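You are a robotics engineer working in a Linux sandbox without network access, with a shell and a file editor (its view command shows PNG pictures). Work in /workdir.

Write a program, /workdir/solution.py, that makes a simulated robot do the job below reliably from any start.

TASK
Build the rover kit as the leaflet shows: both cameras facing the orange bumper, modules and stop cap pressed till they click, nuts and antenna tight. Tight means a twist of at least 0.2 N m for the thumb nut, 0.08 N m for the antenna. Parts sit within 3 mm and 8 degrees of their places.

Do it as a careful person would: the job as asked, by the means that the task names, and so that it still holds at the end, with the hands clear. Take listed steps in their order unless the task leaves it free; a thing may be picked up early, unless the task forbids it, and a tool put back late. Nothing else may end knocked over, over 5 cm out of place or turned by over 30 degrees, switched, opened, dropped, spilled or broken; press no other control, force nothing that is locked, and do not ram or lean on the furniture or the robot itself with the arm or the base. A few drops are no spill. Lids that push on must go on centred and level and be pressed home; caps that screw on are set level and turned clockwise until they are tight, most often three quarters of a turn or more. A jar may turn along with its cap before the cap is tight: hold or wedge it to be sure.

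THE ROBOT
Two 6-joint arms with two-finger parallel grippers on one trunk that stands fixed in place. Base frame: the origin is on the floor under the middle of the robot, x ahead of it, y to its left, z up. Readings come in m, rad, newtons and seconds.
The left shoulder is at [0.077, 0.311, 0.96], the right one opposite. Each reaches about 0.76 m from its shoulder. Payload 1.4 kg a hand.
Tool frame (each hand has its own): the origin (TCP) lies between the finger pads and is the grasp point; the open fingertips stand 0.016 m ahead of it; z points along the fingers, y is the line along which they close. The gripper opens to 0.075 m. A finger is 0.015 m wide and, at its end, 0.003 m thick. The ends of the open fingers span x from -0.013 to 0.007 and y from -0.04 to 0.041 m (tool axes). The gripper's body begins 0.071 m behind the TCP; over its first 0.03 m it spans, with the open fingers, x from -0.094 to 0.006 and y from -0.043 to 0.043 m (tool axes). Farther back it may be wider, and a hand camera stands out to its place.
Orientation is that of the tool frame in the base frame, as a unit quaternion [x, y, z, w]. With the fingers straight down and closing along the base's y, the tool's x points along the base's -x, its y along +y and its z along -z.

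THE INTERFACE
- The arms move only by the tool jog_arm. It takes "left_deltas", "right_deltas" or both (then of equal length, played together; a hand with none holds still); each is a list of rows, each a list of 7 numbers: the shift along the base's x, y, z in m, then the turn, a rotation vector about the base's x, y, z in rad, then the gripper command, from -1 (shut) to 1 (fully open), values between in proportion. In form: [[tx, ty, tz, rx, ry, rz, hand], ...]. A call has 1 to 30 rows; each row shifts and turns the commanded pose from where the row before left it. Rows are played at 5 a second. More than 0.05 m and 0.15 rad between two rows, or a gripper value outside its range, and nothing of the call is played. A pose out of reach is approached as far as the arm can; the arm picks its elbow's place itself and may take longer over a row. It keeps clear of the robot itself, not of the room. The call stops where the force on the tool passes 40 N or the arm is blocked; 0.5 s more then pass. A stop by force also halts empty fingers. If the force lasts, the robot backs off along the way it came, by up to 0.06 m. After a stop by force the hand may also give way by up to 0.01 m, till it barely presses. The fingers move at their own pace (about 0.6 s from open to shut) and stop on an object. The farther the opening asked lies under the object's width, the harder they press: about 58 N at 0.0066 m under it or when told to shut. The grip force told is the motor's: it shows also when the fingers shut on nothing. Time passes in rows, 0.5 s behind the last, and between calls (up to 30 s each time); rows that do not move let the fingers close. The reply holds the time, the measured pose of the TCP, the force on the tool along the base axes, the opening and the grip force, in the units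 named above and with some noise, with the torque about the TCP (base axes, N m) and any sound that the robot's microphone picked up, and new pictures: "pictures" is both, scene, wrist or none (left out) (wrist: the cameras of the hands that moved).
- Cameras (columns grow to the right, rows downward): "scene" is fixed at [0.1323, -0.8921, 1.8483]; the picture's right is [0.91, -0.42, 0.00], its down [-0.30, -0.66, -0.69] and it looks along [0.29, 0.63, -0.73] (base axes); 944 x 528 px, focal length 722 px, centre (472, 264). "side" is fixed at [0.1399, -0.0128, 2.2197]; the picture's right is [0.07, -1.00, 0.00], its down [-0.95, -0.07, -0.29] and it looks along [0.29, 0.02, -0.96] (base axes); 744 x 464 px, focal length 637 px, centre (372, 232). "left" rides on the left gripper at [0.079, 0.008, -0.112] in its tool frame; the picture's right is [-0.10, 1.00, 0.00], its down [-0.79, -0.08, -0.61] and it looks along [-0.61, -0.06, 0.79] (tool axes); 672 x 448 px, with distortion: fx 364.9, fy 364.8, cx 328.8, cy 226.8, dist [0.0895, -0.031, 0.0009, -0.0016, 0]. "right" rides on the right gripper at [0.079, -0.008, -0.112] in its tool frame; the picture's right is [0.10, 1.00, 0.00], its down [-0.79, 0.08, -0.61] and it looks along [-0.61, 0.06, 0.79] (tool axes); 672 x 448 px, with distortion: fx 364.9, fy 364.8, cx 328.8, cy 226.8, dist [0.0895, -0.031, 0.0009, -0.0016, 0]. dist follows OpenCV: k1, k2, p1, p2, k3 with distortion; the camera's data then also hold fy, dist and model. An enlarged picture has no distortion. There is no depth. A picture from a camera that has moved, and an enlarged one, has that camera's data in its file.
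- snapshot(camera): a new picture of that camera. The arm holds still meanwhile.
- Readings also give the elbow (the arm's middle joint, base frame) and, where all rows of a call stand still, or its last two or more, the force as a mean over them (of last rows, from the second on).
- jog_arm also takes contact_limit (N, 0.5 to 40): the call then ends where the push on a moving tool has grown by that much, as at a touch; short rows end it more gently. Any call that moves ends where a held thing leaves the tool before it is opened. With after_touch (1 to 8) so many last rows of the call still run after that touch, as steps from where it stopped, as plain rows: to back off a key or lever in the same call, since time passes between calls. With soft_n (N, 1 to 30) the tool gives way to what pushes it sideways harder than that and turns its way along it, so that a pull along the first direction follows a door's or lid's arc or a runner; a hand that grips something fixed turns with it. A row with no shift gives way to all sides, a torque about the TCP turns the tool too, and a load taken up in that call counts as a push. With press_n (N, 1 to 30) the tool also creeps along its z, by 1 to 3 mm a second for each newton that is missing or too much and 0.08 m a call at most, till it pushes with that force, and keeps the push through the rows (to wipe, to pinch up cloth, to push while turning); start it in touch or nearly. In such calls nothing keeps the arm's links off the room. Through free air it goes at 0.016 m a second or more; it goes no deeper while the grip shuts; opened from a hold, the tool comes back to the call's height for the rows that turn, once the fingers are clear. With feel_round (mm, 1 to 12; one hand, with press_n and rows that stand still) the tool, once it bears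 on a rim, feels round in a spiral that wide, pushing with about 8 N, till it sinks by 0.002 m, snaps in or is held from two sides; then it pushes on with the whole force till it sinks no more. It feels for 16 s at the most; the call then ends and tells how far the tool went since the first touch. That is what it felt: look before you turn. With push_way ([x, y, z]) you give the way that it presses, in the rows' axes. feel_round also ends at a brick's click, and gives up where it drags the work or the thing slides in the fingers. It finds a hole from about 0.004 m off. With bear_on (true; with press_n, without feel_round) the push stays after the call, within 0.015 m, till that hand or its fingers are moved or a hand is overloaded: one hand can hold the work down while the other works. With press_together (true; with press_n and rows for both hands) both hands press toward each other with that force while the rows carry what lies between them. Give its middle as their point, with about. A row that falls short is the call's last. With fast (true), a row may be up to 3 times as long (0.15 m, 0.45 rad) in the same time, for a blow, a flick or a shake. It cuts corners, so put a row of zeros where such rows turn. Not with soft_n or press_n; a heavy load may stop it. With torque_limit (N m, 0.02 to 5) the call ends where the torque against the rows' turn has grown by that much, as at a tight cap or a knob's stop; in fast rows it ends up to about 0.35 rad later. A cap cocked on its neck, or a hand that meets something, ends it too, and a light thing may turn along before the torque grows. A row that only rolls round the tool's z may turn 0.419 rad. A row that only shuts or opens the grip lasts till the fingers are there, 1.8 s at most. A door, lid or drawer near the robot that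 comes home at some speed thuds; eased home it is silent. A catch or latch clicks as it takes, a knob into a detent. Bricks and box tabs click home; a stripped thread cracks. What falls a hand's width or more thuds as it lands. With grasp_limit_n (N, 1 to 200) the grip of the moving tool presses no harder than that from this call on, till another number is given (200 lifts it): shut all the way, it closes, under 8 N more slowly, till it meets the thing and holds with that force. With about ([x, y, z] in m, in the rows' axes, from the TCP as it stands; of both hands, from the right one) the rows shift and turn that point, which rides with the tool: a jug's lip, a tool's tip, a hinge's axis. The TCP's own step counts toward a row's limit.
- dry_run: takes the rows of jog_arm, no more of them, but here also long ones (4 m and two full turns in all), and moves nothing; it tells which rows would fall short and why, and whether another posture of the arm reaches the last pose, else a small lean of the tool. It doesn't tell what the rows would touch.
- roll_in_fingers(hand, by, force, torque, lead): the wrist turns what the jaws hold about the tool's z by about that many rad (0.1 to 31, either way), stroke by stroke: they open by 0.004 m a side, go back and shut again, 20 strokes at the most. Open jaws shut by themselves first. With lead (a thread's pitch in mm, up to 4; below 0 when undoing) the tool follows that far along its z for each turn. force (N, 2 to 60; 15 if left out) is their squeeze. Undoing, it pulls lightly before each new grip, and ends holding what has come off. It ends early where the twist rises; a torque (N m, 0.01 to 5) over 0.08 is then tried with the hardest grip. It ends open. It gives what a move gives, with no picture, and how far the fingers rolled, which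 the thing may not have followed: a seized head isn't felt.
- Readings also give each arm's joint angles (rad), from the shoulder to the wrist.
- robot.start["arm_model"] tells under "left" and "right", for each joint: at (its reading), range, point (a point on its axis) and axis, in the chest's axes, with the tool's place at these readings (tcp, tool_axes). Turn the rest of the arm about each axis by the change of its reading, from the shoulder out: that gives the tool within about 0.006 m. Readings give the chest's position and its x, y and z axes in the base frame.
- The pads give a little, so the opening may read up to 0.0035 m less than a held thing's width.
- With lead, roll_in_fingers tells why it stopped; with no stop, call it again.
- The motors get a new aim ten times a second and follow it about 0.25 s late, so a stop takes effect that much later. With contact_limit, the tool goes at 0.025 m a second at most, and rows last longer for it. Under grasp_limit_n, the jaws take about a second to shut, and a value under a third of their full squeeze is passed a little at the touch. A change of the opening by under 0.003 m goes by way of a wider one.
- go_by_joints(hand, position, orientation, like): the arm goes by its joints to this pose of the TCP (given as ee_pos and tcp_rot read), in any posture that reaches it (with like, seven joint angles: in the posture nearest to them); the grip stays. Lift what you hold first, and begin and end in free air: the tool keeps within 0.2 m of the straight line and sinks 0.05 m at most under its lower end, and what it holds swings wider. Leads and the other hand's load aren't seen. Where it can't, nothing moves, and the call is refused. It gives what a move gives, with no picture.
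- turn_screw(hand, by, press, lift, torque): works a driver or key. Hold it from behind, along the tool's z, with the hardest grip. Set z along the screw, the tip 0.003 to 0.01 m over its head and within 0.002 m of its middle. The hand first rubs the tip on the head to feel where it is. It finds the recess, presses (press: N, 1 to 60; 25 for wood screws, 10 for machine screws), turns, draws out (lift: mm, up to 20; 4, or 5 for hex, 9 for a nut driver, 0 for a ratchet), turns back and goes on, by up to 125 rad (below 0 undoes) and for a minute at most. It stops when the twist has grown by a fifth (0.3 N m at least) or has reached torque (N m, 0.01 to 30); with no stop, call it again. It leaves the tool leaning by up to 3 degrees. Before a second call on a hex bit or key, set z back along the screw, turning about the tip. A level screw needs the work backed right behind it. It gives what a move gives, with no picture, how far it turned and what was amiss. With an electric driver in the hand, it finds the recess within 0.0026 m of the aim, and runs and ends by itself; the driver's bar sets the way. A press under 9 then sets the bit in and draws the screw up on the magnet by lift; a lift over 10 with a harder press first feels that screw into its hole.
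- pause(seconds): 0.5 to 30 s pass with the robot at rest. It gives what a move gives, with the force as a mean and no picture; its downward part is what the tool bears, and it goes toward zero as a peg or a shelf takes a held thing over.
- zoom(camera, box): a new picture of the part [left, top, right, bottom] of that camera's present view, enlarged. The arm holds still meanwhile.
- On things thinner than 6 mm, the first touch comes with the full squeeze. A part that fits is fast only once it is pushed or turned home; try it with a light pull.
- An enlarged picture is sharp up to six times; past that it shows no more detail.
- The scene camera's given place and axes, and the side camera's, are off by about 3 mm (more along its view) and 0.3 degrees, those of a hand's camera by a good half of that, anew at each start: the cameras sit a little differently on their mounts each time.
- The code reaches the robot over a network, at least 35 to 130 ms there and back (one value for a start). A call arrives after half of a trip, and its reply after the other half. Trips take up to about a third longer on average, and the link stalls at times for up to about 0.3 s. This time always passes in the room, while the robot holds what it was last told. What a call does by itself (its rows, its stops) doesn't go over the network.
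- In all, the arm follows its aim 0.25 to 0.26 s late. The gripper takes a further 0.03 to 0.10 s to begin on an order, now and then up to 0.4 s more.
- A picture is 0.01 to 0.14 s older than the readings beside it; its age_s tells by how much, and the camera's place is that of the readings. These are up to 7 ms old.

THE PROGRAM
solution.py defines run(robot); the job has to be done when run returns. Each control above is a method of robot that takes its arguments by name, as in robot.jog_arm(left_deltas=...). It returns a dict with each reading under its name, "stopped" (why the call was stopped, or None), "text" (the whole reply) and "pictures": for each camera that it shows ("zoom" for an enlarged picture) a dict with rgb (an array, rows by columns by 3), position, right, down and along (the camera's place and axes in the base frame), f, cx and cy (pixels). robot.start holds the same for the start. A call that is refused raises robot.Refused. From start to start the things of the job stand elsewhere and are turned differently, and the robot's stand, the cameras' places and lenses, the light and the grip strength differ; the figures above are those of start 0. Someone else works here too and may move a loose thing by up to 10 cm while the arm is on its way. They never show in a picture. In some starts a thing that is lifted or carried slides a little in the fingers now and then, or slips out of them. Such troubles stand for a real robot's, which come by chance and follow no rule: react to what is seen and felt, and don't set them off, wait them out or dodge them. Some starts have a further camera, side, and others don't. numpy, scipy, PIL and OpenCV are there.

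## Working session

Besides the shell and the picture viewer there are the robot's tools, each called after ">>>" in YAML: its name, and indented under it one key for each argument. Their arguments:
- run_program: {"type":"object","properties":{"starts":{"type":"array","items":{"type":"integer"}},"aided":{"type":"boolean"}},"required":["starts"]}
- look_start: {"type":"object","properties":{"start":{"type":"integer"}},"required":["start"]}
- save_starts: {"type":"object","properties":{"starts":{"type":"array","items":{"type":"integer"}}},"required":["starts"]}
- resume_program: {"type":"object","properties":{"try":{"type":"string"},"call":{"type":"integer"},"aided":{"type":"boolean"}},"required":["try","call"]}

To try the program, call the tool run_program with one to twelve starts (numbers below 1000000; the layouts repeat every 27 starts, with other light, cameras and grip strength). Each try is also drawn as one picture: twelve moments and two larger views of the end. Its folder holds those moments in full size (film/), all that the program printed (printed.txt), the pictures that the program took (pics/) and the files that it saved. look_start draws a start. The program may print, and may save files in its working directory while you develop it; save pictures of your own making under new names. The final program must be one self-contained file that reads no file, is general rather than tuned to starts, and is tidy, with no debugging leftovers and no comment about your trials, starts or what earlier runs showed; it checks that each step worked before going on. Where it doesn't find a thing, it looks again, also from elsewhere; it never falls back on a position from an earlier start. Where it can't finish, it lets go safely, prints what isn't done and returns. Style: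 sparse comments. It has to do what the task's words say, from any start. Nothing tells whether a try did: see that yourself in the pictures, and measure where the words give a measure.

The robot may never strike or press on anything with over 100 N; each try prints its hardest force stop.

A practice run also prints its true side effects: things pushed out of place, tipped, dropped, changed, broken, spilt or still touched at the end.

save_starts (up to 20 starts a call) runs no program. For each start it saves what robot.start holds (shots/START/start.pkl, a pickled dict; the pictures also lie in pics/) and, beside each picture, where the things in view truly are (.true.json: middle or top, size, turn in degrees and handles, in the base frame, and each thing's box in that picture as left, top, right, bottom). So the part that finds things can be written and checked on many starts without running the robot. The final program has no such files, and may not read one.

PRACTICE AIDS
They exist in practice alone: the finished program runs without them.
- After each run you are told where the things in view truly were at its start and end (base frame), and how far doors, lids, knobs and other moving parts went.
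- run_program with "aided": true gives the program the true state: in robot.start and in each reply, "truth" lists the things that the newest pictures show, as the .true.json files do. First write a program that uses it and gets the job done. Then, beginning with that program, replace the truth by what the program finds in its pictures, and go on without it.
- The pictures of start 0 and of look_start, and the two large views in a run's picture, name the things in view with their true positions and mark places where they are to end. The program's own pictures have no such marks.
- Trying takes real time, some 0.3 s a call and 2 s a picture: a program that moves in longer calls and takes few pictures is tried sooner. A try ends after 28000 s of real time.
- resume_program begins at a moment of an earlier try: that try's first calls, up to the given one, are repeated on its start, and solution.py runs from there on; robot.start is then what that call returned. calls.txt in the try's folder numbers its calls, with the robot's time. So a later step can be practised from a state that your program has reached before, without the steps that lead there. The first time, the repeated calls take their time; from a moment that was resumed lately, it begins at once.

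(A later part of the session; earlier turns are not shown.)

```bash
cd /workdir; sed -n '/checkpoint 8/,$p' runs/019_start10/printed.txt | cut -c1-200 | head -50; echo; echo ----; sed -n '/checkpoint 8/,$p' runs/019_start4/printed.txt | cut -c1-200 | head -50
```

```text
190/328 ==== checkpoint 8 stereo camera
190/328 PLAN stereo camera 0.10 0.9s
190/328 > DRAG
192/337   track v[192] x1 base 0.81/23 rack 0.32/55 stere 0.77/234 | moved -0.3 0.3 0.0 0.0 0.0 -0.1
193/340     r move n 3 err -1.9 -0.3 -1.5 -0.1 0.2 -0.1 w 26.0
194/341     r move n 3 err -1.7 0.3 -0.7 -0.0 0.6 0.3 push [ 0  0 -4] F [-3.9, -1.0, 4.1] w 26.0
195/343     r move n 9 err -4.7 0.6 -1.1 0.7 1.2 0.4 push [-2.5  0.2 -4. ] F [0.0, -0.5, 2.1] w 26.0
196/344     r move n 2 err 1.5 0.1 1.5 -0.1 -0.1 -0.1 push [0 0 0] F [-1.1, 0.1, 0.0] w 26.0
197/346     r move n 6 err 2.6 0.7 3.2 0.1 -0.3 0.0 w 26.0
198/346   track v[198] x3 stere 0.51/222 | moved 12.5 5.7 -0.0 -0.0 -0.0 32.1
198/346 PLAN stereo camera 0.10 0.7s
198/346 > DRAG
200/355   track v[200] x1 base 0.77/22 rack 0.45/68 stere 0.76/234 | moved 2.5 -6.4 0.0 -0.0 0.0 1.2
201/357     r move n 3 err -1.3 -0.1 -1.7 -0.2 0.4 -0.2 w 26.0
202/359     r move n 3 err -1.7 0.2 -0.8 0.2 0.4 0.2 push [ 0  0 -4] F [-1.4, 0.1, 6.1] w 26.0
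203/361     r move n 9 err -5.4 1.5 -1.1 0.6 1.0 0.4 push [-2.5  0.4 -4. ] F [-0.7, -1.1, 4.6] w 26.0
204/362     r move n 2 err 2.4 0.1 1.3 -0.2 -0.5 -0.1 push [0 0 0] F [-1.0, -0.6, -0.2] w 26.0
205/364     r move n 6 err 1.6 0.2 2.1 0.0 -0.6 -0.0 w 26.0
206/364   track v[206] x3 stere 0.45/222 | moved 11.0 5.3 -0.0 -0.0 -0.0 33.0
206/364 PLAN stereo camera 0.10 0.8s
206/364 > DRAG
208/374   track v[208] x1 base 0.82/24 rack 0.37/70 stere 0.75/232 | moved 2.1 -6.8 0.0 -0.0 0.0 1.8
209/376     r move n 4 err -0.2 -0.9 -0.1 0.1 -0.0 -0.1 w 26.0
210/377     r move n 3 err -2.0 -1.1 -1.0 -0.3 0.6 0.1 push [ 0  0 -4] F [-0.4, -0.9, 7.1] w 26.0
211/380     r move n 10 err -7.8 1.3 -1.3 0.2 1.6 0.7 push [-2.5  0.4 -4. ] F [0.5, -0.1, 4.3] w 26.0
212/381     r move n 2 err 2.2 0.0 1.4 -0.1 -0.2 -0.2 push [0 0 0] F [1.7, 1.7, -0.9] w 26.0
213/383     r move n 6 err 1.3 -0.2 1.3 -0.2 -0.1 -0.1 w 26.0
214/383   track v[214] x3 stere 0.53/226 | moved 10.6 5.8 -0.0 -0.0 -0.0 35.0
the stereo camera is out of reach
214/383 PLAN stereo camera 0.10 0.7s
214/383 > DRAG
216/394   track v[216] x1 base 0.82/17 rack 0.40/74 stere 0.76/232 | moved 3.1 -7.9 0.0 -0.0 0.0 0.6
217/396     r move n 3 err -0.9 -0.1 -0.1 0.2 -0.0 0.1 w 26.0
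218/397     r move n 3 err -1.8 -0.5 -0.6 -0.0 0.8 0.0 push [ 0  0 -4] F [-0.2, 0.5, 5.6] w 26.0
219/400     r move n 9 err -4.5 1.4 -1.1 0.2 1.5 0.4 push [-2.5  0.5 -4. ] F [3.0, 0.1, 3.3] w 26.0
220/401     r move n 2 err 1.2 0.8 1.2 -0.1 -0.3 -0.2 push [0 0 0] F [-2.1, -0.9, 0.8] w 26.0
221/403     r move n 6 err 0.8 0.4 1.1 0.1 -0.1 -0.1 w 26.0
222/403   track v[222] x3 stere 0.62/224 | moved 8.2 3.7 -0.0 -0.0 -0.0 34.2
222/403 PLAN stereo camera 0.10 1.0s
222/403 > DRAG
224/412   track v[224] x1 base 0.80/20 rack 0.43/73 stere 0.75/230 | moved 2.5 -6.3 0.0 -0.0 0.0 0.3
225/414     r move n 3 err -0.1 0.6 -0.4 -0.1 0.2 0.3 w 26.0
226/415     r move n 3 err -1.5 0.7 -0.9 0.1 0.5 -0.1 push [ 0  0 -4] F [0.4, 0.5, 6.6] w 26.0
227/418     r move n 9 err -6.4 1.7 -1.2 0.2 1.5 0.5 push [-2.4  0.6 -4. ] F [1.4, -1.2, 3.7] w 26.0
228/419     r move n 2 err 1.5 -0.2 1.0 -0.1 -0.2 -0.1 push [0 0 0] F [-0.8, -2.0, 1.6] w 26.0
229/421     r move n 6 err 1.8 -0.4 1.0 -0.2 -0.3 -0.1 w 26.0
230/421   track v[230] x3 stere 0.59/228 | moved 13.9 -4.2 -0.0 -0.0 0.0 34.0
230/421 PLAN stereo camera 0.10 1.1s
230/421 > DRAG
232/431   track v[232] x1 base 0.77/19 top d 0.47/49 rack 0.38/55 stere 0.76/228 | moved -1.5 2.8 0.0 0.0 0.0 0.1

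----
203/311 ==== checkpoint 8 stereo camera
203/311 PLAN stereo camera 0.41 right tilt 40 head 101 1.4s
205/317   track v[205] x1 base 0.58/189 stere 0.81/94 | moved 0.2 0.6 0.0 0.0 0.0 -0.1
206/320     r move n 3 err -0.9 0.4 0.2 0.2 0.2 -0.1 w 37.6
207/321     r move n 3 err -1.4 0.3 -0.4 0.2 0.4 -0.1 w 37.6
208/322     r grip w 23.6 53.0
209/323     r move n 4 err 1.1 -0.9 -0.0 -0.1 -0.4 -0.0 w 23.6
213/333   track v[212, 213] x1 base 0.72/274 stere 0.75/291 | moved -5.9 -4.7 -6.7 -0.3 0.8 0.3 | off -5.4 -5.9 18.9 -0.2 0.9 0.5
214/336     r move n 2 err 1.7 1.1 2.4 0.3 -0.3 0.0 w 23.6
216/336   track v[215, 216] x1 base 0.73/343 stere 0.78/289 | moved -0.2 -0.3 1.3 -0.1 -0.1 0.0 | off 1.5 0.8 16.7 0.2 -0.4 0.1
217/338     r move n 2 err -1.0 -0.7 -2.1 -0.3 0.4 0.2 w 23.6
218/339     r move n 1 err 0.4 0.5 3.2 0.1 -0.1 0.2 w 23.6
219/342     r move n 16 err -1.0 -1.6 -4.1 -0.6 0.2 0.0 push [ 0.   0.  -1.4] F [-4.5, -2.4, -1.1] w 23.6
220/344     r move n 3 err -1.0 -0.4 -0.1 0.0 0.1 -0.2 push [ 0  0 -2] F [-9.5, -5.9, -0.7] w 23.6
221/345     r move n 3 err -1.1 -0.9 -4.3 -0.4 0.3 0.0 push [ 0.   0.  -3.5] F [-10.5, -3.2, 1.8] w 23.6
222/346     r move n 2 err 0.3 1.1 2.0 0.4 -0.1 0.0 push [ 0.   0.  -0.4] F [3.3, 2.3, 1.8] w 23.6
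223/347     r grip w 32.5 0.0
224/348     r move n 4 err -0.6 -0.6 -6.2 -0.3 0.5 -0.0 w 32.5
226/348   track v[225, 226] x2 base 0.70/349 stere 0.77/319 | moved 1.2 1.8 5.3 0.4 -0.6 0.1 | off 0.1 0.3 1.2 0.0 -0.3 0.2
226/348 > TAP
no clear way for the arm
227/356 > TAP
no clear way for the arm
228/360 > TAP
no clear way for the arm
229/363 > TAP
no clear way for the arm
230/366 > TAP
no clear way for the arm
231/370 FAILED the stereo camera could not be fitted
231/370 wall {'jog_arm': 383, 'zoom': 169} cpu 128
                                                                                                                                                                                                        
```

```bash
cd /workdir; sed -n '/checkpoint 8/,$p' runs/019_start12/printed.txt | cut -c1-190 | sed -n 1,200p
```

```text
193/288 ==== checkpoint 8 stereo camera
193/288 PLAN stereo camera 1.00 right tilt 44 head 84 0.4s
195/293   track v[195] x1 base 0.55/120 stere 0.79/123 | moved 0.3 -0.0 0.0 0.0 0.0 0.2
196/296     r move n 3 err -0.9 0.0 -0.6 0.2 0.2 -0.0 w 37.9
197/297     r move n 3 err -2.3 -0.7 -1.8 -0.1 0.7 -0.1 w 37.9
198/298     r move n 1 err -1.0 -0.1 -0.9 0.2 0.0 0.3 w 37.9
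199/299     r grip w 23.3 54.1
200/300     r move n 4 err 3.7 0.3 0.2 0.2 -0.3 0.0 w 23.3
204/310   track v[203, 204] x1 base 0.77/284 stere 0.80/262 | moved -1.1 -2.0 0.3 0.0 -0.2 0.9 | off 2.7 -1.9 27.7 0.0 -0.9 1.1
205/313     r move n 3 err -0.0 -0.4 -1.1 -0.2 0.2 0.1 w 23.3
207/313   track v[206, 207] x1 base 0.76/372 stere 0.80/276 | moved -1.1 -0.5 0.1 -0.1 -0.1 0.1 | off -1.1 -1.0 12.1 -0.2 0.1 0.2
208/315     r move n 1 err -0.4 -0.1 0.5 -0.2 0.1 0.2 w 23.3
209/319     r move n 15 err 0.7 -0.7 -4.9 -0.5 -0.1 -0.1 push [ 0.   0.  -1.4] F [-4.6, -1.1, -1.3] w 23.3
210/320     r move n 3 err 0.7 -0.7 0.3 -0.1 0.0 -0.3 push [ 0  0 -2] F [-7.7, -2.8, -0.2] w 23.3
211/321     r move n 3 err 0.9 -1.0 -0.8 -0.3 -0.0 -0.3 push [ 0.   0.  -3.5] F [-1.2, -1.3, 1.7] w 23.3
212/322     r move n 2 err 0.2 0.6 1.3 0.2 -0.0 -0.0 push [ 0.   0.  -0.4] F [-6.1, -3.0, -0.5] w 23.3
213/324     r grip w 41.5 0.1
214/325     r move n 4 err -0.3 0.4 -1.7 -0.0 0.2 0.0 w 41.5
216/325   track v[215, 216] x1 base 0.77/373 stere 0.80/310 | moved -0.9 1.0 1.9 0.2 -0.3 -0.1 | off -0.1 -0.1 1.1 -0.1 -0.4 -0.3
216/325 > TAP
217/331     route left 0.018 None 8.0s
217/331     route left 0.01 3 7.4s
220/362     l move n 3 err 0.4 0.9 -1.0 -0.3 0.0 -0.0 w 7.0
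221/363     l move n 4 err -1.6 1.5 -4.1 0.5 0.4 0.2 push [ 0.  0. -6.] F [-7.9, 3.6, 5.1] w 6.8
222/364     r move n 3 err -0.4 0.6 1.4 -0.0 0.2 -0.2 w 8.9
223/366    >> jog_arm ['heard: snap'] 
223/366     r move n 4 err -1.7 0.1 -3.1 -0.4 0.6 0.3 push [ 0.  0. -2.] F [0.5, -0.3, 3.1] w 8.9
224/366     r move n 2 err -0.3 0.2 0.6 0.1 0.0 0.1 push [0 0 0] F [-2.0, -0.7, 0.5] w 8.9
225/368     r move n 4 err 0.8 -0.5 -1.9 0.0 -0.1 -0.1 w 8.9
226/369     l move n 2 err 0.9 -1.2 2.4 -0.5 -1.1 -0.2 push [0 0 0] F [2.3, 0.2, 1.2] w 6.8
227/370     l move n 4 err -0.1 0.4 4.8 0.1 -0.2 0.1 w 6.8
228/370   track v[228] x1 base 0.76/137 stere 0.74/211 | moved 0.6 0.4 -1.2 0.3 0.2 0.2 | off 0.1 -0.0 -0.0 0.3 -0.2 0.0
228/370 ==== checkpoint 9 turn of the base
231/387   track v[231] x1 base 0.71/269 | moved -0.2 -0.6 0.0 -0.0 0.0 -0.0
232/389     l move n 4 err -0.6 -0.9 -0.6 -0.1 -0.1 -0.3 w 23.9
234/394   track v[234] x1 base 0.75/256 | moved -0.3 0.4 -0.0 0.0 0.0 0.3
235/396     r move n 5 err 0.1 -0.4 -1.7 0.1 0.2 0.1 w 24.1
243/407   track v[242, 243] x1 base 0.75/631 | moved 0.5 -1.0 0.0 -0.0 0.0 -2.2
243/407 base off 0.1 -2.7 0.0 -0.0 0.0 -3.5 at 593.0 40.0
243/407 ==== checkpoint 10 computer
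243/407 PLAN computer 0.10 1.1s
243/407 > DRAG
245/423   track v[245] x1 compu 0.79/156 | moved -0.6 0.2 -0.0 0.0 -0.0 0.7
246/424     l move n 3 err -0.6 1.2 -0.7 0.4 0.4 -0.2 w 41.1
247/426     l move n 3 err -0.9 0.2 -0.9 0.0 0.1 0.3 push [ 0  0 -4] F [6.2, 2.5, 4.7] w 41.1
248/428     l move n 9 err -6.7 -5.4 -1.5 -0.6 1.1 -0.2 push [-1.9 -1.6 -4. ] F [-2.3, 1.6, 3.9] w 41.1
249/429     l move n 2 err -0.6 -0.1 1.7 0.1 -0.7 0.2 push [0 0 0] F [2.6, 1.1, 0.6] w 41.1
250/431     l move n 6 err -1.2 -0.5 -0.5 -0.1 0.3 0.1 w 41.1
251/431   track v[251] x1 compu 0.80/133 | moved 2.9 1.5 -0.0 0.0 -0.0 -2.0
251/431 PLAN computer 0.78 left tilt 44 head -67 0.7s
253/438   track v[253] x1 base 0.58/130 compu 0.85/92 | moved -1.1 0.1 0.0 -0.0 -0.0 -0.2
254/440     l move n 2 err 2.1 0.2 1.7 0.2 -0.5 0.3 w 64.0
255/441     l move n 1 err -1.8 -1.3 -1.4 -0.3 0.4 -0.2 w 64.0
256/442     l move n 1 err 0.9 0.2 -0.5 -0.1 -0.1 0.1 w 64.0
257/443     l move n 3 err -2.0 0.2 -1.7 -0.2 0.5 0.0 w 64.0
258/444     l move n 1 err -1.8 -0.2 -2.6 -0.1 0.3 0.1 w 64.0
259/445     l move n 1 err 2.4 1.4 3.2 0.2 -0.4 0.1 w 64.0
260/446     l grip w 48.9 54.2
261/448     l move n 4 err -0.2 -0.3 -1.9 -0.0 0.0 0.0 w 48.9
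265/458   track v[264, 265] x3 base 0.80/208 compu 0.70/206 | moved 2.6 2.2 0.4 1.4 0.4 -0.4 | off 2.3 2.9 35.7 1.4 0.1 -0.8
266/464     l move n 4 err -0.8 -1.1 -1.3 0.1 0.1 -0.3 w 48.9
268/464   track v[267, 268] x1 base 0.76/215 compu 0.73/217 | moved -0.8 -0.1 0.1 -0.1 -0.0 0.1 | off -1.7 -1.1 16.8 -0.0 0.1 -0.2
269/467     l move n 1 err 1.3 -0.3 0.0 -0.0 -0.4 0.2 w 48.9
270/467     l move n 1 err -0.3 -0.6 0.0 -0.0 0.2 -0.1 w 48.9
271/471     l move n 15 err -1.2 0.5 -8.5 0.5 0.3 -0.2 push [ 0.   0.  -1.4] F [-9.3, 2.9, -3.2] w 48.9
272/472     l move n 3 err -0.5 0.5 -1.6 0.3 0.0 0.2 push [ 0  0 -2] F [-5.9, 1.7, 1.1] w 48.9
273/473     l move n 2 err 0.1 -0.1 1.4 -0.1 -0.1 0.1 push [ 0.   0.  -0.4] F [5.2, -1.4, 1.2] w 48.9
274/474     l grip w 67.1 0.1
275/476     l move n 4 err -0.4 0.7 -0.4 -0.0 0.3 0.0 w 67.1
277/476   track v[276, 277] x1 base 0.78/296 compu 0.72/168 | moved 0.5 0.6 1.1 0.4 -1.4 0.6 | off -0.1 1.1 -0.5 0.7 -1.4 0.8
277/476 ==== checkpoint 11 long spacer
277/476 PLAN long spacer 0.79 left tilt 48 head -30 0.5s
280/486   track v[280] x1 base 0.57/214 long  0.76/78 | moved -0.2 0.3 0.0 -0.0 0.0 0.0
281/489     l move n 3 err -0.0 0.4 -0.3 0.1 0.1 0.1 w 32.2
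282/490     l move n 3 err -0.0 1.0 0.0 0.2 0.1 0.2 w 32.2
283/491     l grip w 16.9 53.8
284/492     l move n 4 err 0.1 0.9 0.6 -0.1 0.0 0.1 w 16.9
288/502   track v[287, 288] x1 base 0.72/35 long  0.81/109 | moved 1.2 0.9 0.3 -0.1 -0.3 0.2 | off 0.5 -0.3 89.6 0.2 -0.3 0.2
289/504     l move n 3 err -0.3 0.4 -4.5 0.3 0.1 -0.1 w 16.9
291/504   track v[290, 291] x1 base 0.80/51 long  0.80/117 | moved -0.3 -0.2 -0.2 0.1 0.1 0.0 | off -0.7 0.4 70.3 0.4 0.3 -0.1
292/508     l move n 14 err -0.9 -0.8 -8.1 0.1 0.5 -0.2 push [ 0.   0.  -1.4] F [-3.5, 1.0, -0.8] w 16.9
293/511     l move n 10 err -0.7 0.1 -1.9 0.0 0.3 0.0 push [ 0  0 -2] F [-7.0, 1.4, 0.3] w 16.9
294/512     l move n 2 err 1.1 -0.7 1.1 -0.1 -0.1 -0.1 push [ 0.   0.  -0.4] F [2.8, -0.2, 1.8] w 16.9
295/513     l grip w 41.8 0.1
296/514     l move n 4 err 0.1 -0.4 -0.2 -0.0 0.1 -0.0 w 41.8
298/514   track v[297, 298] x1 base 0.68/49 long  0.74/125 | moved 1.1 -0.6 1.2 0.0 -0.2 0.0 | off 0.3 -0.5 -0.7 0.1 0.0 -0.1
298/514 ==== checkpoint 12 long spacer
298/514 PLAN long spacer 0.81 right tilt 44 head 15 0.9s
300/521   track v[300] x1 base 0.73/270 long  0.79/79 | moved -0.2 0.1 0.0 -0.0 0.0 -0.0
301/523     r move n 2 err 0.2 0.2 -1.3 0.1 0.2 -0.0 w 31.5
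302/524     r move n 3 err 0.8 0.5 0.3 -0.0 0.1 -0.1 w 31.5
303/526     r grip w 16.6 54.2
304/527     r move n 4 err -0.2 0.2 -0.8 -0.1 0.0 0.0 w 16.6
308/536   track v[307, 308] x1 base 0.62/57 long  0.80/128 | moved 1.8 -1.2 0.5 -0.2 0.1 -0.2 | off -0.1 3.8 91.2 -0.1 -0.2 -0.0
309/540     r move n 4 err -1.3 0.1 -2.3 -0.2 0.2 -0.2 w 16.6
311/540   track v[310, 311] x1 base 0.42/82 plywo 0.40/104 long  0.15/57 long  0.78/125 | moved -1.2 -0.2 -0.8 -0.2 0.3 0.0 | off -2.8 -0.4 71.9 -0.4 0.5 -0.2
312/541     r move n 1 err 0.0 -0.3 -0.8 0.1 -0.1 0.1 w 16.6
313/545     r move n 14 err 0.4 -1.7 -7.5 -0.5 0.5 -0.2 push [ 0.   0.  -1.4] F [1.8, 1.7, 0.2] w 16.6
314/547     r move n 10 err 0.2 -0.8 -1.2 -0.1 -0.4 -0.2 push [ 0  0 -2] F [3.2, 1.1, 0.7] w 16.6
315/548     r move n 2 err 0.3 0.4 -0.0 0.1 -0.1 -0.2 push [ 0.   0.  -0.4] F [-0.5, -1.0, 0.8] w 16.6
316/550     r grip w 34.6 0.1
317/551     r move n 4 err -0.4 0.2 -0.1 0.1 -0.1 0.0 w 34.6
319/551   track v[318, 319] x1 base 0.80/29 long  0.74/144 | moved 0.1 0.7 0.6 -0.1 0.4 0.0 | off 0.3 -0.0 -0.6 -0.2 -0.1 -0.1
319/551 ==== checkpoint 13 long spacer
319/551 PLAN long spacer 0.81 left tilt 44 head -39 1.7s
322/563   track v[322] x1 base 0.71/185 long  0.77/79 | moved -0.1 0.0 0.0 -0.0 -0.0 0.0
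323/566     l move n 3 err -0.1 0.6 -0.0 0.1 0.0 -0.4 w 32.0
324/567     l move n 3 err 0.1 -0.4 0.2 0.1 -0.1 -0.1 w 32.0
325/568     l grip w 16.6 54.1
326/569     l move n 4 err -0.6 -0.3 1.0 0.1 0.1 -0.2 w 16.6
331/580   track v[330, 331] x1 base 0.72/91 long  0.79/117 | moved -0.4 0.3 -0.0 -0.1 0.2 0.1 | off -1.4 0.9 86.6 -0.2 0.3 0.3
332/583     l move n 3 err -0.7 -0.5 -1.8 0.2 -0.1 -0.2 w 16.6
334/583   track v[333, 334] x1 base 0.76/106 long  0.79/119 | moved -0.1 0.2 -0.0 -0.0 0.2 0.0 | off -0.8 -0.1 73.1 0.2 0.1 -0.1
335/588     l move n 15 err -1.1 -1.0 -5.3 -0.1 0.5 0.0 push [ 0.   0.  -1.4] F [-1.3, 0.8, -1.1] w 16.6
336/590     l move n 10 err 0.1 -0.5 -1.0 0.0 0.4 0.1 push [ 0  0 -2] F [-0.9, 2.0, 3.0] w 16.6
337/591     l move n 2 err 0.3 0.2 0.9 0.4 0.4 -0.0 push [ 0.   0.  -0.4] F [1.9, -0.9, 1.6] w 16.6
338/592     l grip w 42.1 0.1
339/594     l move n 4 err 1.9 -1.0 2.2 0.0 -0.1 -0.1 w 42.1
341/594   track v[340, 341] x1 base 0.77/51 long  0.77/150 | moved -0.1 0.6 0.3 0.1 -0.3 0.0 | off 0.3 -0.0 -0.7 0.1 0.1 0.1
341/594 ==== checkpoint 14 top deck
341/594 PLAN top deck 1.00 right tilt 44 head -1 0.3s
343/601   track v[343] x1 base 0.79/35 top d 0.79/287 | moved -0.4 -0.4 -0.0 -0.0 0.0 0.0
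344/603     r move n 3 err -1.6 0.5 -0.1 0.2 -0.0 -0.1 w 42.0
345/604     r move n 1 err -1.9 -0.2 -0.9 -0.1 0.3 0.1 w 42.0
346/605     r move n 1 err 0.4 -0.1 0.8 -0.1 -0.1 -0.2 w 42.0
347/606     r move n 3 err 0.1 -0.4 -0.0 -0.1 0.0 -0.1 w 42.0
348/607     r grip w 27.0 53.7
349/608     r move n 4 err 2.7 -0.0 -0.4 -0.1 0.0 0.1 w 27.0
354/619   track v[353, 354] x1 base 0.78/52 top d 0.80/579 | moved 0.3 -1.1 -1.0 -0.3 0.1 0.5 | off -1.0 -0.8 37.9 -0.3 0.2 0.7
355/623     r move n 3 err -0.2 -0.6 -1.6 0.0 0.4 0.1 w 27.0
357/623   track v[356, 357] x1 base 0.79/18 top d 0.78/611 | moved -1.0 0.2 0.3 0.1 0.1 -0.1 | off -1.5 -0.4 23.4 0.1 0.5 0.0
358/625     r move n 1 err 0.4 0.0 -0.7 0.1 0.1 -0.0 w 27.0
359/628     r move n 14 err -0.0 -1.1 -7.8 -0.4 0.5 -0.2 push [ 0.   0.  -1.4] F [-2.2, -0.6, -3.4] w 27.0
360/630     r move n 4 err 0.8 0.5 -1.0 0.1 -0.2 -0.1 push [ 0  0 -2] F [2.0, 1.4, 2.3] w 27.0
361/631     r move n 2 err -0.5 0.5 -0.5 -0.0 0.1 0.1 push [ 0.   0.  -0.4] F [0.0, 0.5, 1.6] w 27.0
362/632     r grip w 35.9 0.1
363/633     r move n 4 err 0.3 1.4 0.7 0.2 0.1 0.2 w 35.9
365/633   track v[364, 365] x1 base 0.73/104 top d 0.80/642 | moved -0.8 -0.1 0.6 -0.1 0.1 0.0 | off 0.0 0.6 -0.3 -0.0 -0.0 -0.1
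365/633 ==== checkpoint 15 nut
365/633 PLAN nut 0.10 1.1s
365/633 > RELAY
367/643   track v[367] x1 nut 0.79/65 | moved -0.2 -0.4 -0.0 -0.0 0.0 0.0
368/645     r move n 3 err -2.5 1.3 -0.5 0.0 -0.0 0.3 w 40.4
369/646     r move n 1 err -0.1 0.7 1.4 0.1 0.1 0.2 w 40.4
370/647     r move n 3 err -1.6 0.4 -1.1 0.1 0.3 -0.0 w 40.4
371/648     r move n 1 err 1.3 -0.8 0.5 -0.1 -0.3 -0.3 w 40.4
372/649     r move n 1 err -2.3 -0.5 -1.6 -0.1 0.5 -0.2 w 40.4
373/650     r grip w 24.7 53.9
374/651     r move n 4 err 0.9 -0.3 0.9 0.0 -0.0 -0.0 w 24.7
374/651 > SET_DOWN
377/658   track v[376, 377] x1 base 0.77/61 nut 0.80/105 | moved -1.1 0.9 1.2 0.2 0.2 -0.0 | off -0.7 -0.5 24.6 -0.2 -0.1 -0.2
378/661     r move n 4 err 0.7 0.4 -0.4 -0.3 -0.1 -0.1 w 24.7
379/662     r move n 3 err -0.3 0.0 -0.9 -0.0 -0.1 0.1 push [ 0.  0. -1.] F [-5.4, -3.7, -0.7] w 24.7
380/663     r move n 2 err -0.3 -0.2 0.7 -0.0 0.1 0.0 push [ 0.   0.  -0.4] F [1.4, 0.7, 0.4] w 24.7
381/664     r grip w 33.8 0.0
382/666     r move n 4 err 2.1 1.5 5.1 0.3 -0.6 0.1 w 33.8
382/666 PLAN nut 0.96 left tilt 48 head -25 0.2s
385/673   track v[385] x1 base 0.75/56 nut 0.80/67 | moved -0.5 -1.5 -0.0 0.0 0.0 -0.0 | off -0.8 -1.5 -0.0 -0.0 0.0 0.0
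386/675     l move n 2 err 0.5 0.1 0.3 0.1 0.1 0.0 w 40.4
387/676     l move n 3 err -0.2 -0.8 1.0 0.1 0.2 -0.1 w 40.4
388/677     l grip w 23.2 54.1
389/678     l move n 4 err -0.6 -0.4 -1.0 -0.1 0.0 -0.2 w 23.2
393/685   track v[392, 393] x1 base 0.75/41 nut 0.78/94 | moved 1.6 0.6 -0.4 -0.4 -0.5 0.1 | off 0.8 0.3 35.4 -0.2 -0.3 0.1
394/688     l move n 3 err -0.2 1.3 -2.8 0.1 0.3 0.1 w 23.2
396/688   track v[395, 396] x1 base 0.71/37 nut 0.71/90 | moved -0.6 -0.3 -0.3 -0.1 0.1 -0.0 | off -0.9 1.0 17.3 -0.0 0.5 0.1
397/689     l move n 1 err -0.2 0.5 -0.8 0.2 -0.0 0.1 w 23.2
398/693     l move n 14 err -0.8 -0.8 -6.3 -0.1 0.3 -0.1 push [ 0.   0.  -1.4] F [-3.7, 0.9, -1.8] w 23.1
399/694     l move n 2 err 0.1 -0.1 0.1 0.0 0.1 0.0 push [ 0.   0.  -0.4] F [-0.5, 0.5, 1.8] w 23.1
400/695     l grip w 47.9 0.1
402/695   track v[401, 402] x1 nut 0.79/99 | moved 0.7 0.7 0.1 -0.1 -0.3 0.0 | off -0.2 -0.2 7.3 -0.2 0.1 -0.1
402/695 > SCREW
402/695 ARC left 10 16..-56 tilt 50
402/695 ARC right 0
403/699     l move n 4 err 1.3 -1.3 3.7 -0.3 -0.6 -0.1 w 47.9
406/705   track v[406] x1 nut 0.80/68 | moved 0.1 0.1 -0.0 0.0 0.0 0.0 | off -0.1 -0.1 7.3 -0.2 0.1 -0.1
407/707     l move n 4 err 1.2 0.2 1.4 -0.0 0.0 -0.0 w 39.7
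409/709   track v[409] x1 nut 0.79/60 | moved -0.3 -0.1 -0.1 0.1 -0.1 0.2 | off -0.1 -0.2 7.2 -0.1 -0.0 -0.1
414/725   track v[414] x1 nut 0.79/60 | moved -0.3 -0.5 -0.4 0.1 -0.1 0.0 | off -0.1 -0.2 6.7 -0.1 -0.1 -0.1
419/741   track v[419] x1 nut 0.81/60 | moved -0.2 -0.2 -0.5 -0.0 -0.0 0.1 | off -0.2 -0.2 6.2 -0.1 -0.1 -0.1
424/758   track v[424] x1 nut 0.78/60 | moved -0.2 -0.1 -0.4 0.1 -0.0 -0.0 | off -0.3 -0.2 5.8 -0.0 -0.1 -0.1
425/759     l move n 1 err 0.2 -0.9 0.4 -0.1 -0.1 0.1 w 40.2
430/775   track v[430] x1 nut 0.81/60 | moved -0.1 0.1 -0.5 -0.0 0.0 0.2 | off -0.3 -0.2 5.4 -0.1 -0.1 -0.1
435/792   track v[435] x1 nut 0.79/62 | moved -0.1 0.0 -0.5 -0.0 -0.1 0.1 | off -0.3 -0.2 4.8 -0.1 -0.2 -0.1
440/809   track v[440] x1 nut 0.81/60 | moved 0.2 0.8 -0.4 0.0 -0.0 0.1 | off -0.3 -0.2 4.5 -0.0 -0.2 -0.1
445/824   track v[445] x1 nut 0.81/60 | moved -0.1 -0.4 -0.5 0.0 0.0 -0.1 | off -0.3 -0.3 3.9 0.0 -0.2 -0.1
450/841   track v[450] x1 nut 0.80/59 | moved 0.1 -0.1 -0.4 0.0 -0.1 0.1 | off -0.3 -0.4 3.5 0.0 -0.2 -0.1
453/850     l move n 1 err -0.6 -0.8 -3.5 0.2 0.3 0.0 w 39.9
456/859   track v[456] x1 nut 0.80/60 | moved -0.1 0.2 -0.5 0.0 -0.0 0.1 | off -0.3 -0.4 3.0 0.0 -0.2 -0.1
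461/876   track v[461] x1 nut 0.79/61 | moved 0.0 -0.1 -0.4 -0.0 -0.1 -0.0 | off -0.3 -0.4 2.6 -0.0 -0.3 -0.1
466/894   track v[466] x1 nut 0.81/60 | moved -0.2 -0.2 -0.5 -0.0 0.0 0.0 | off -0.3 -0.5 2.1 -0.0 -0.3 -0.1
471/911   track v[471] x1 nut 0.78/60 | moved 0.2 0.1 -0.5 0.0 0.0 -0.0 | off -0.2 -0.4 1.6 -0.0 -0.3 -0.1
476/929   track v[476] x1 nut 0.77/60 | moved 0.0 -0.0 -0.5 0.1 -0.1 0.0 | off -0.2 -0.3 1.1 0.0 -0.4 -0.1
481/946   track v[481] x1 nut 0.77/60 | moved -0.0 0.4 -0.5 0.0 -0.1 0.1 | off -0.2 -0.2 0.6 0.1 -0.5 -0.1
482/947     l move n 1 err 0.9 0.1 1.0 0.0 -0.4 0.0 w 39.9
485/956     l move n 1 err -0.5 0.2 -1.1 0.1 0.2 -0.1 w 39.8
488/964   track v[488] x1 nut 0.79/59 | moved 0.0 0.1 -0.5 -0.0 -0.0 0.0 | off -0.3 -0.1 0.2 0.0 -0.5 -0.1
489/966     l move n 1 err -1.2 -0.6 -2.1 0.1 0.2 -0.1 w 40.2
490/967     l grip w 23.8 54.6
491/976     l move n 28 err -0.4 1.4 -0.5 0.3 0.6 0.7 push [0 0 0] F [7.3, -1.5, 2.8] w 23.5
493/979     l grip w 24.6 54.2
```

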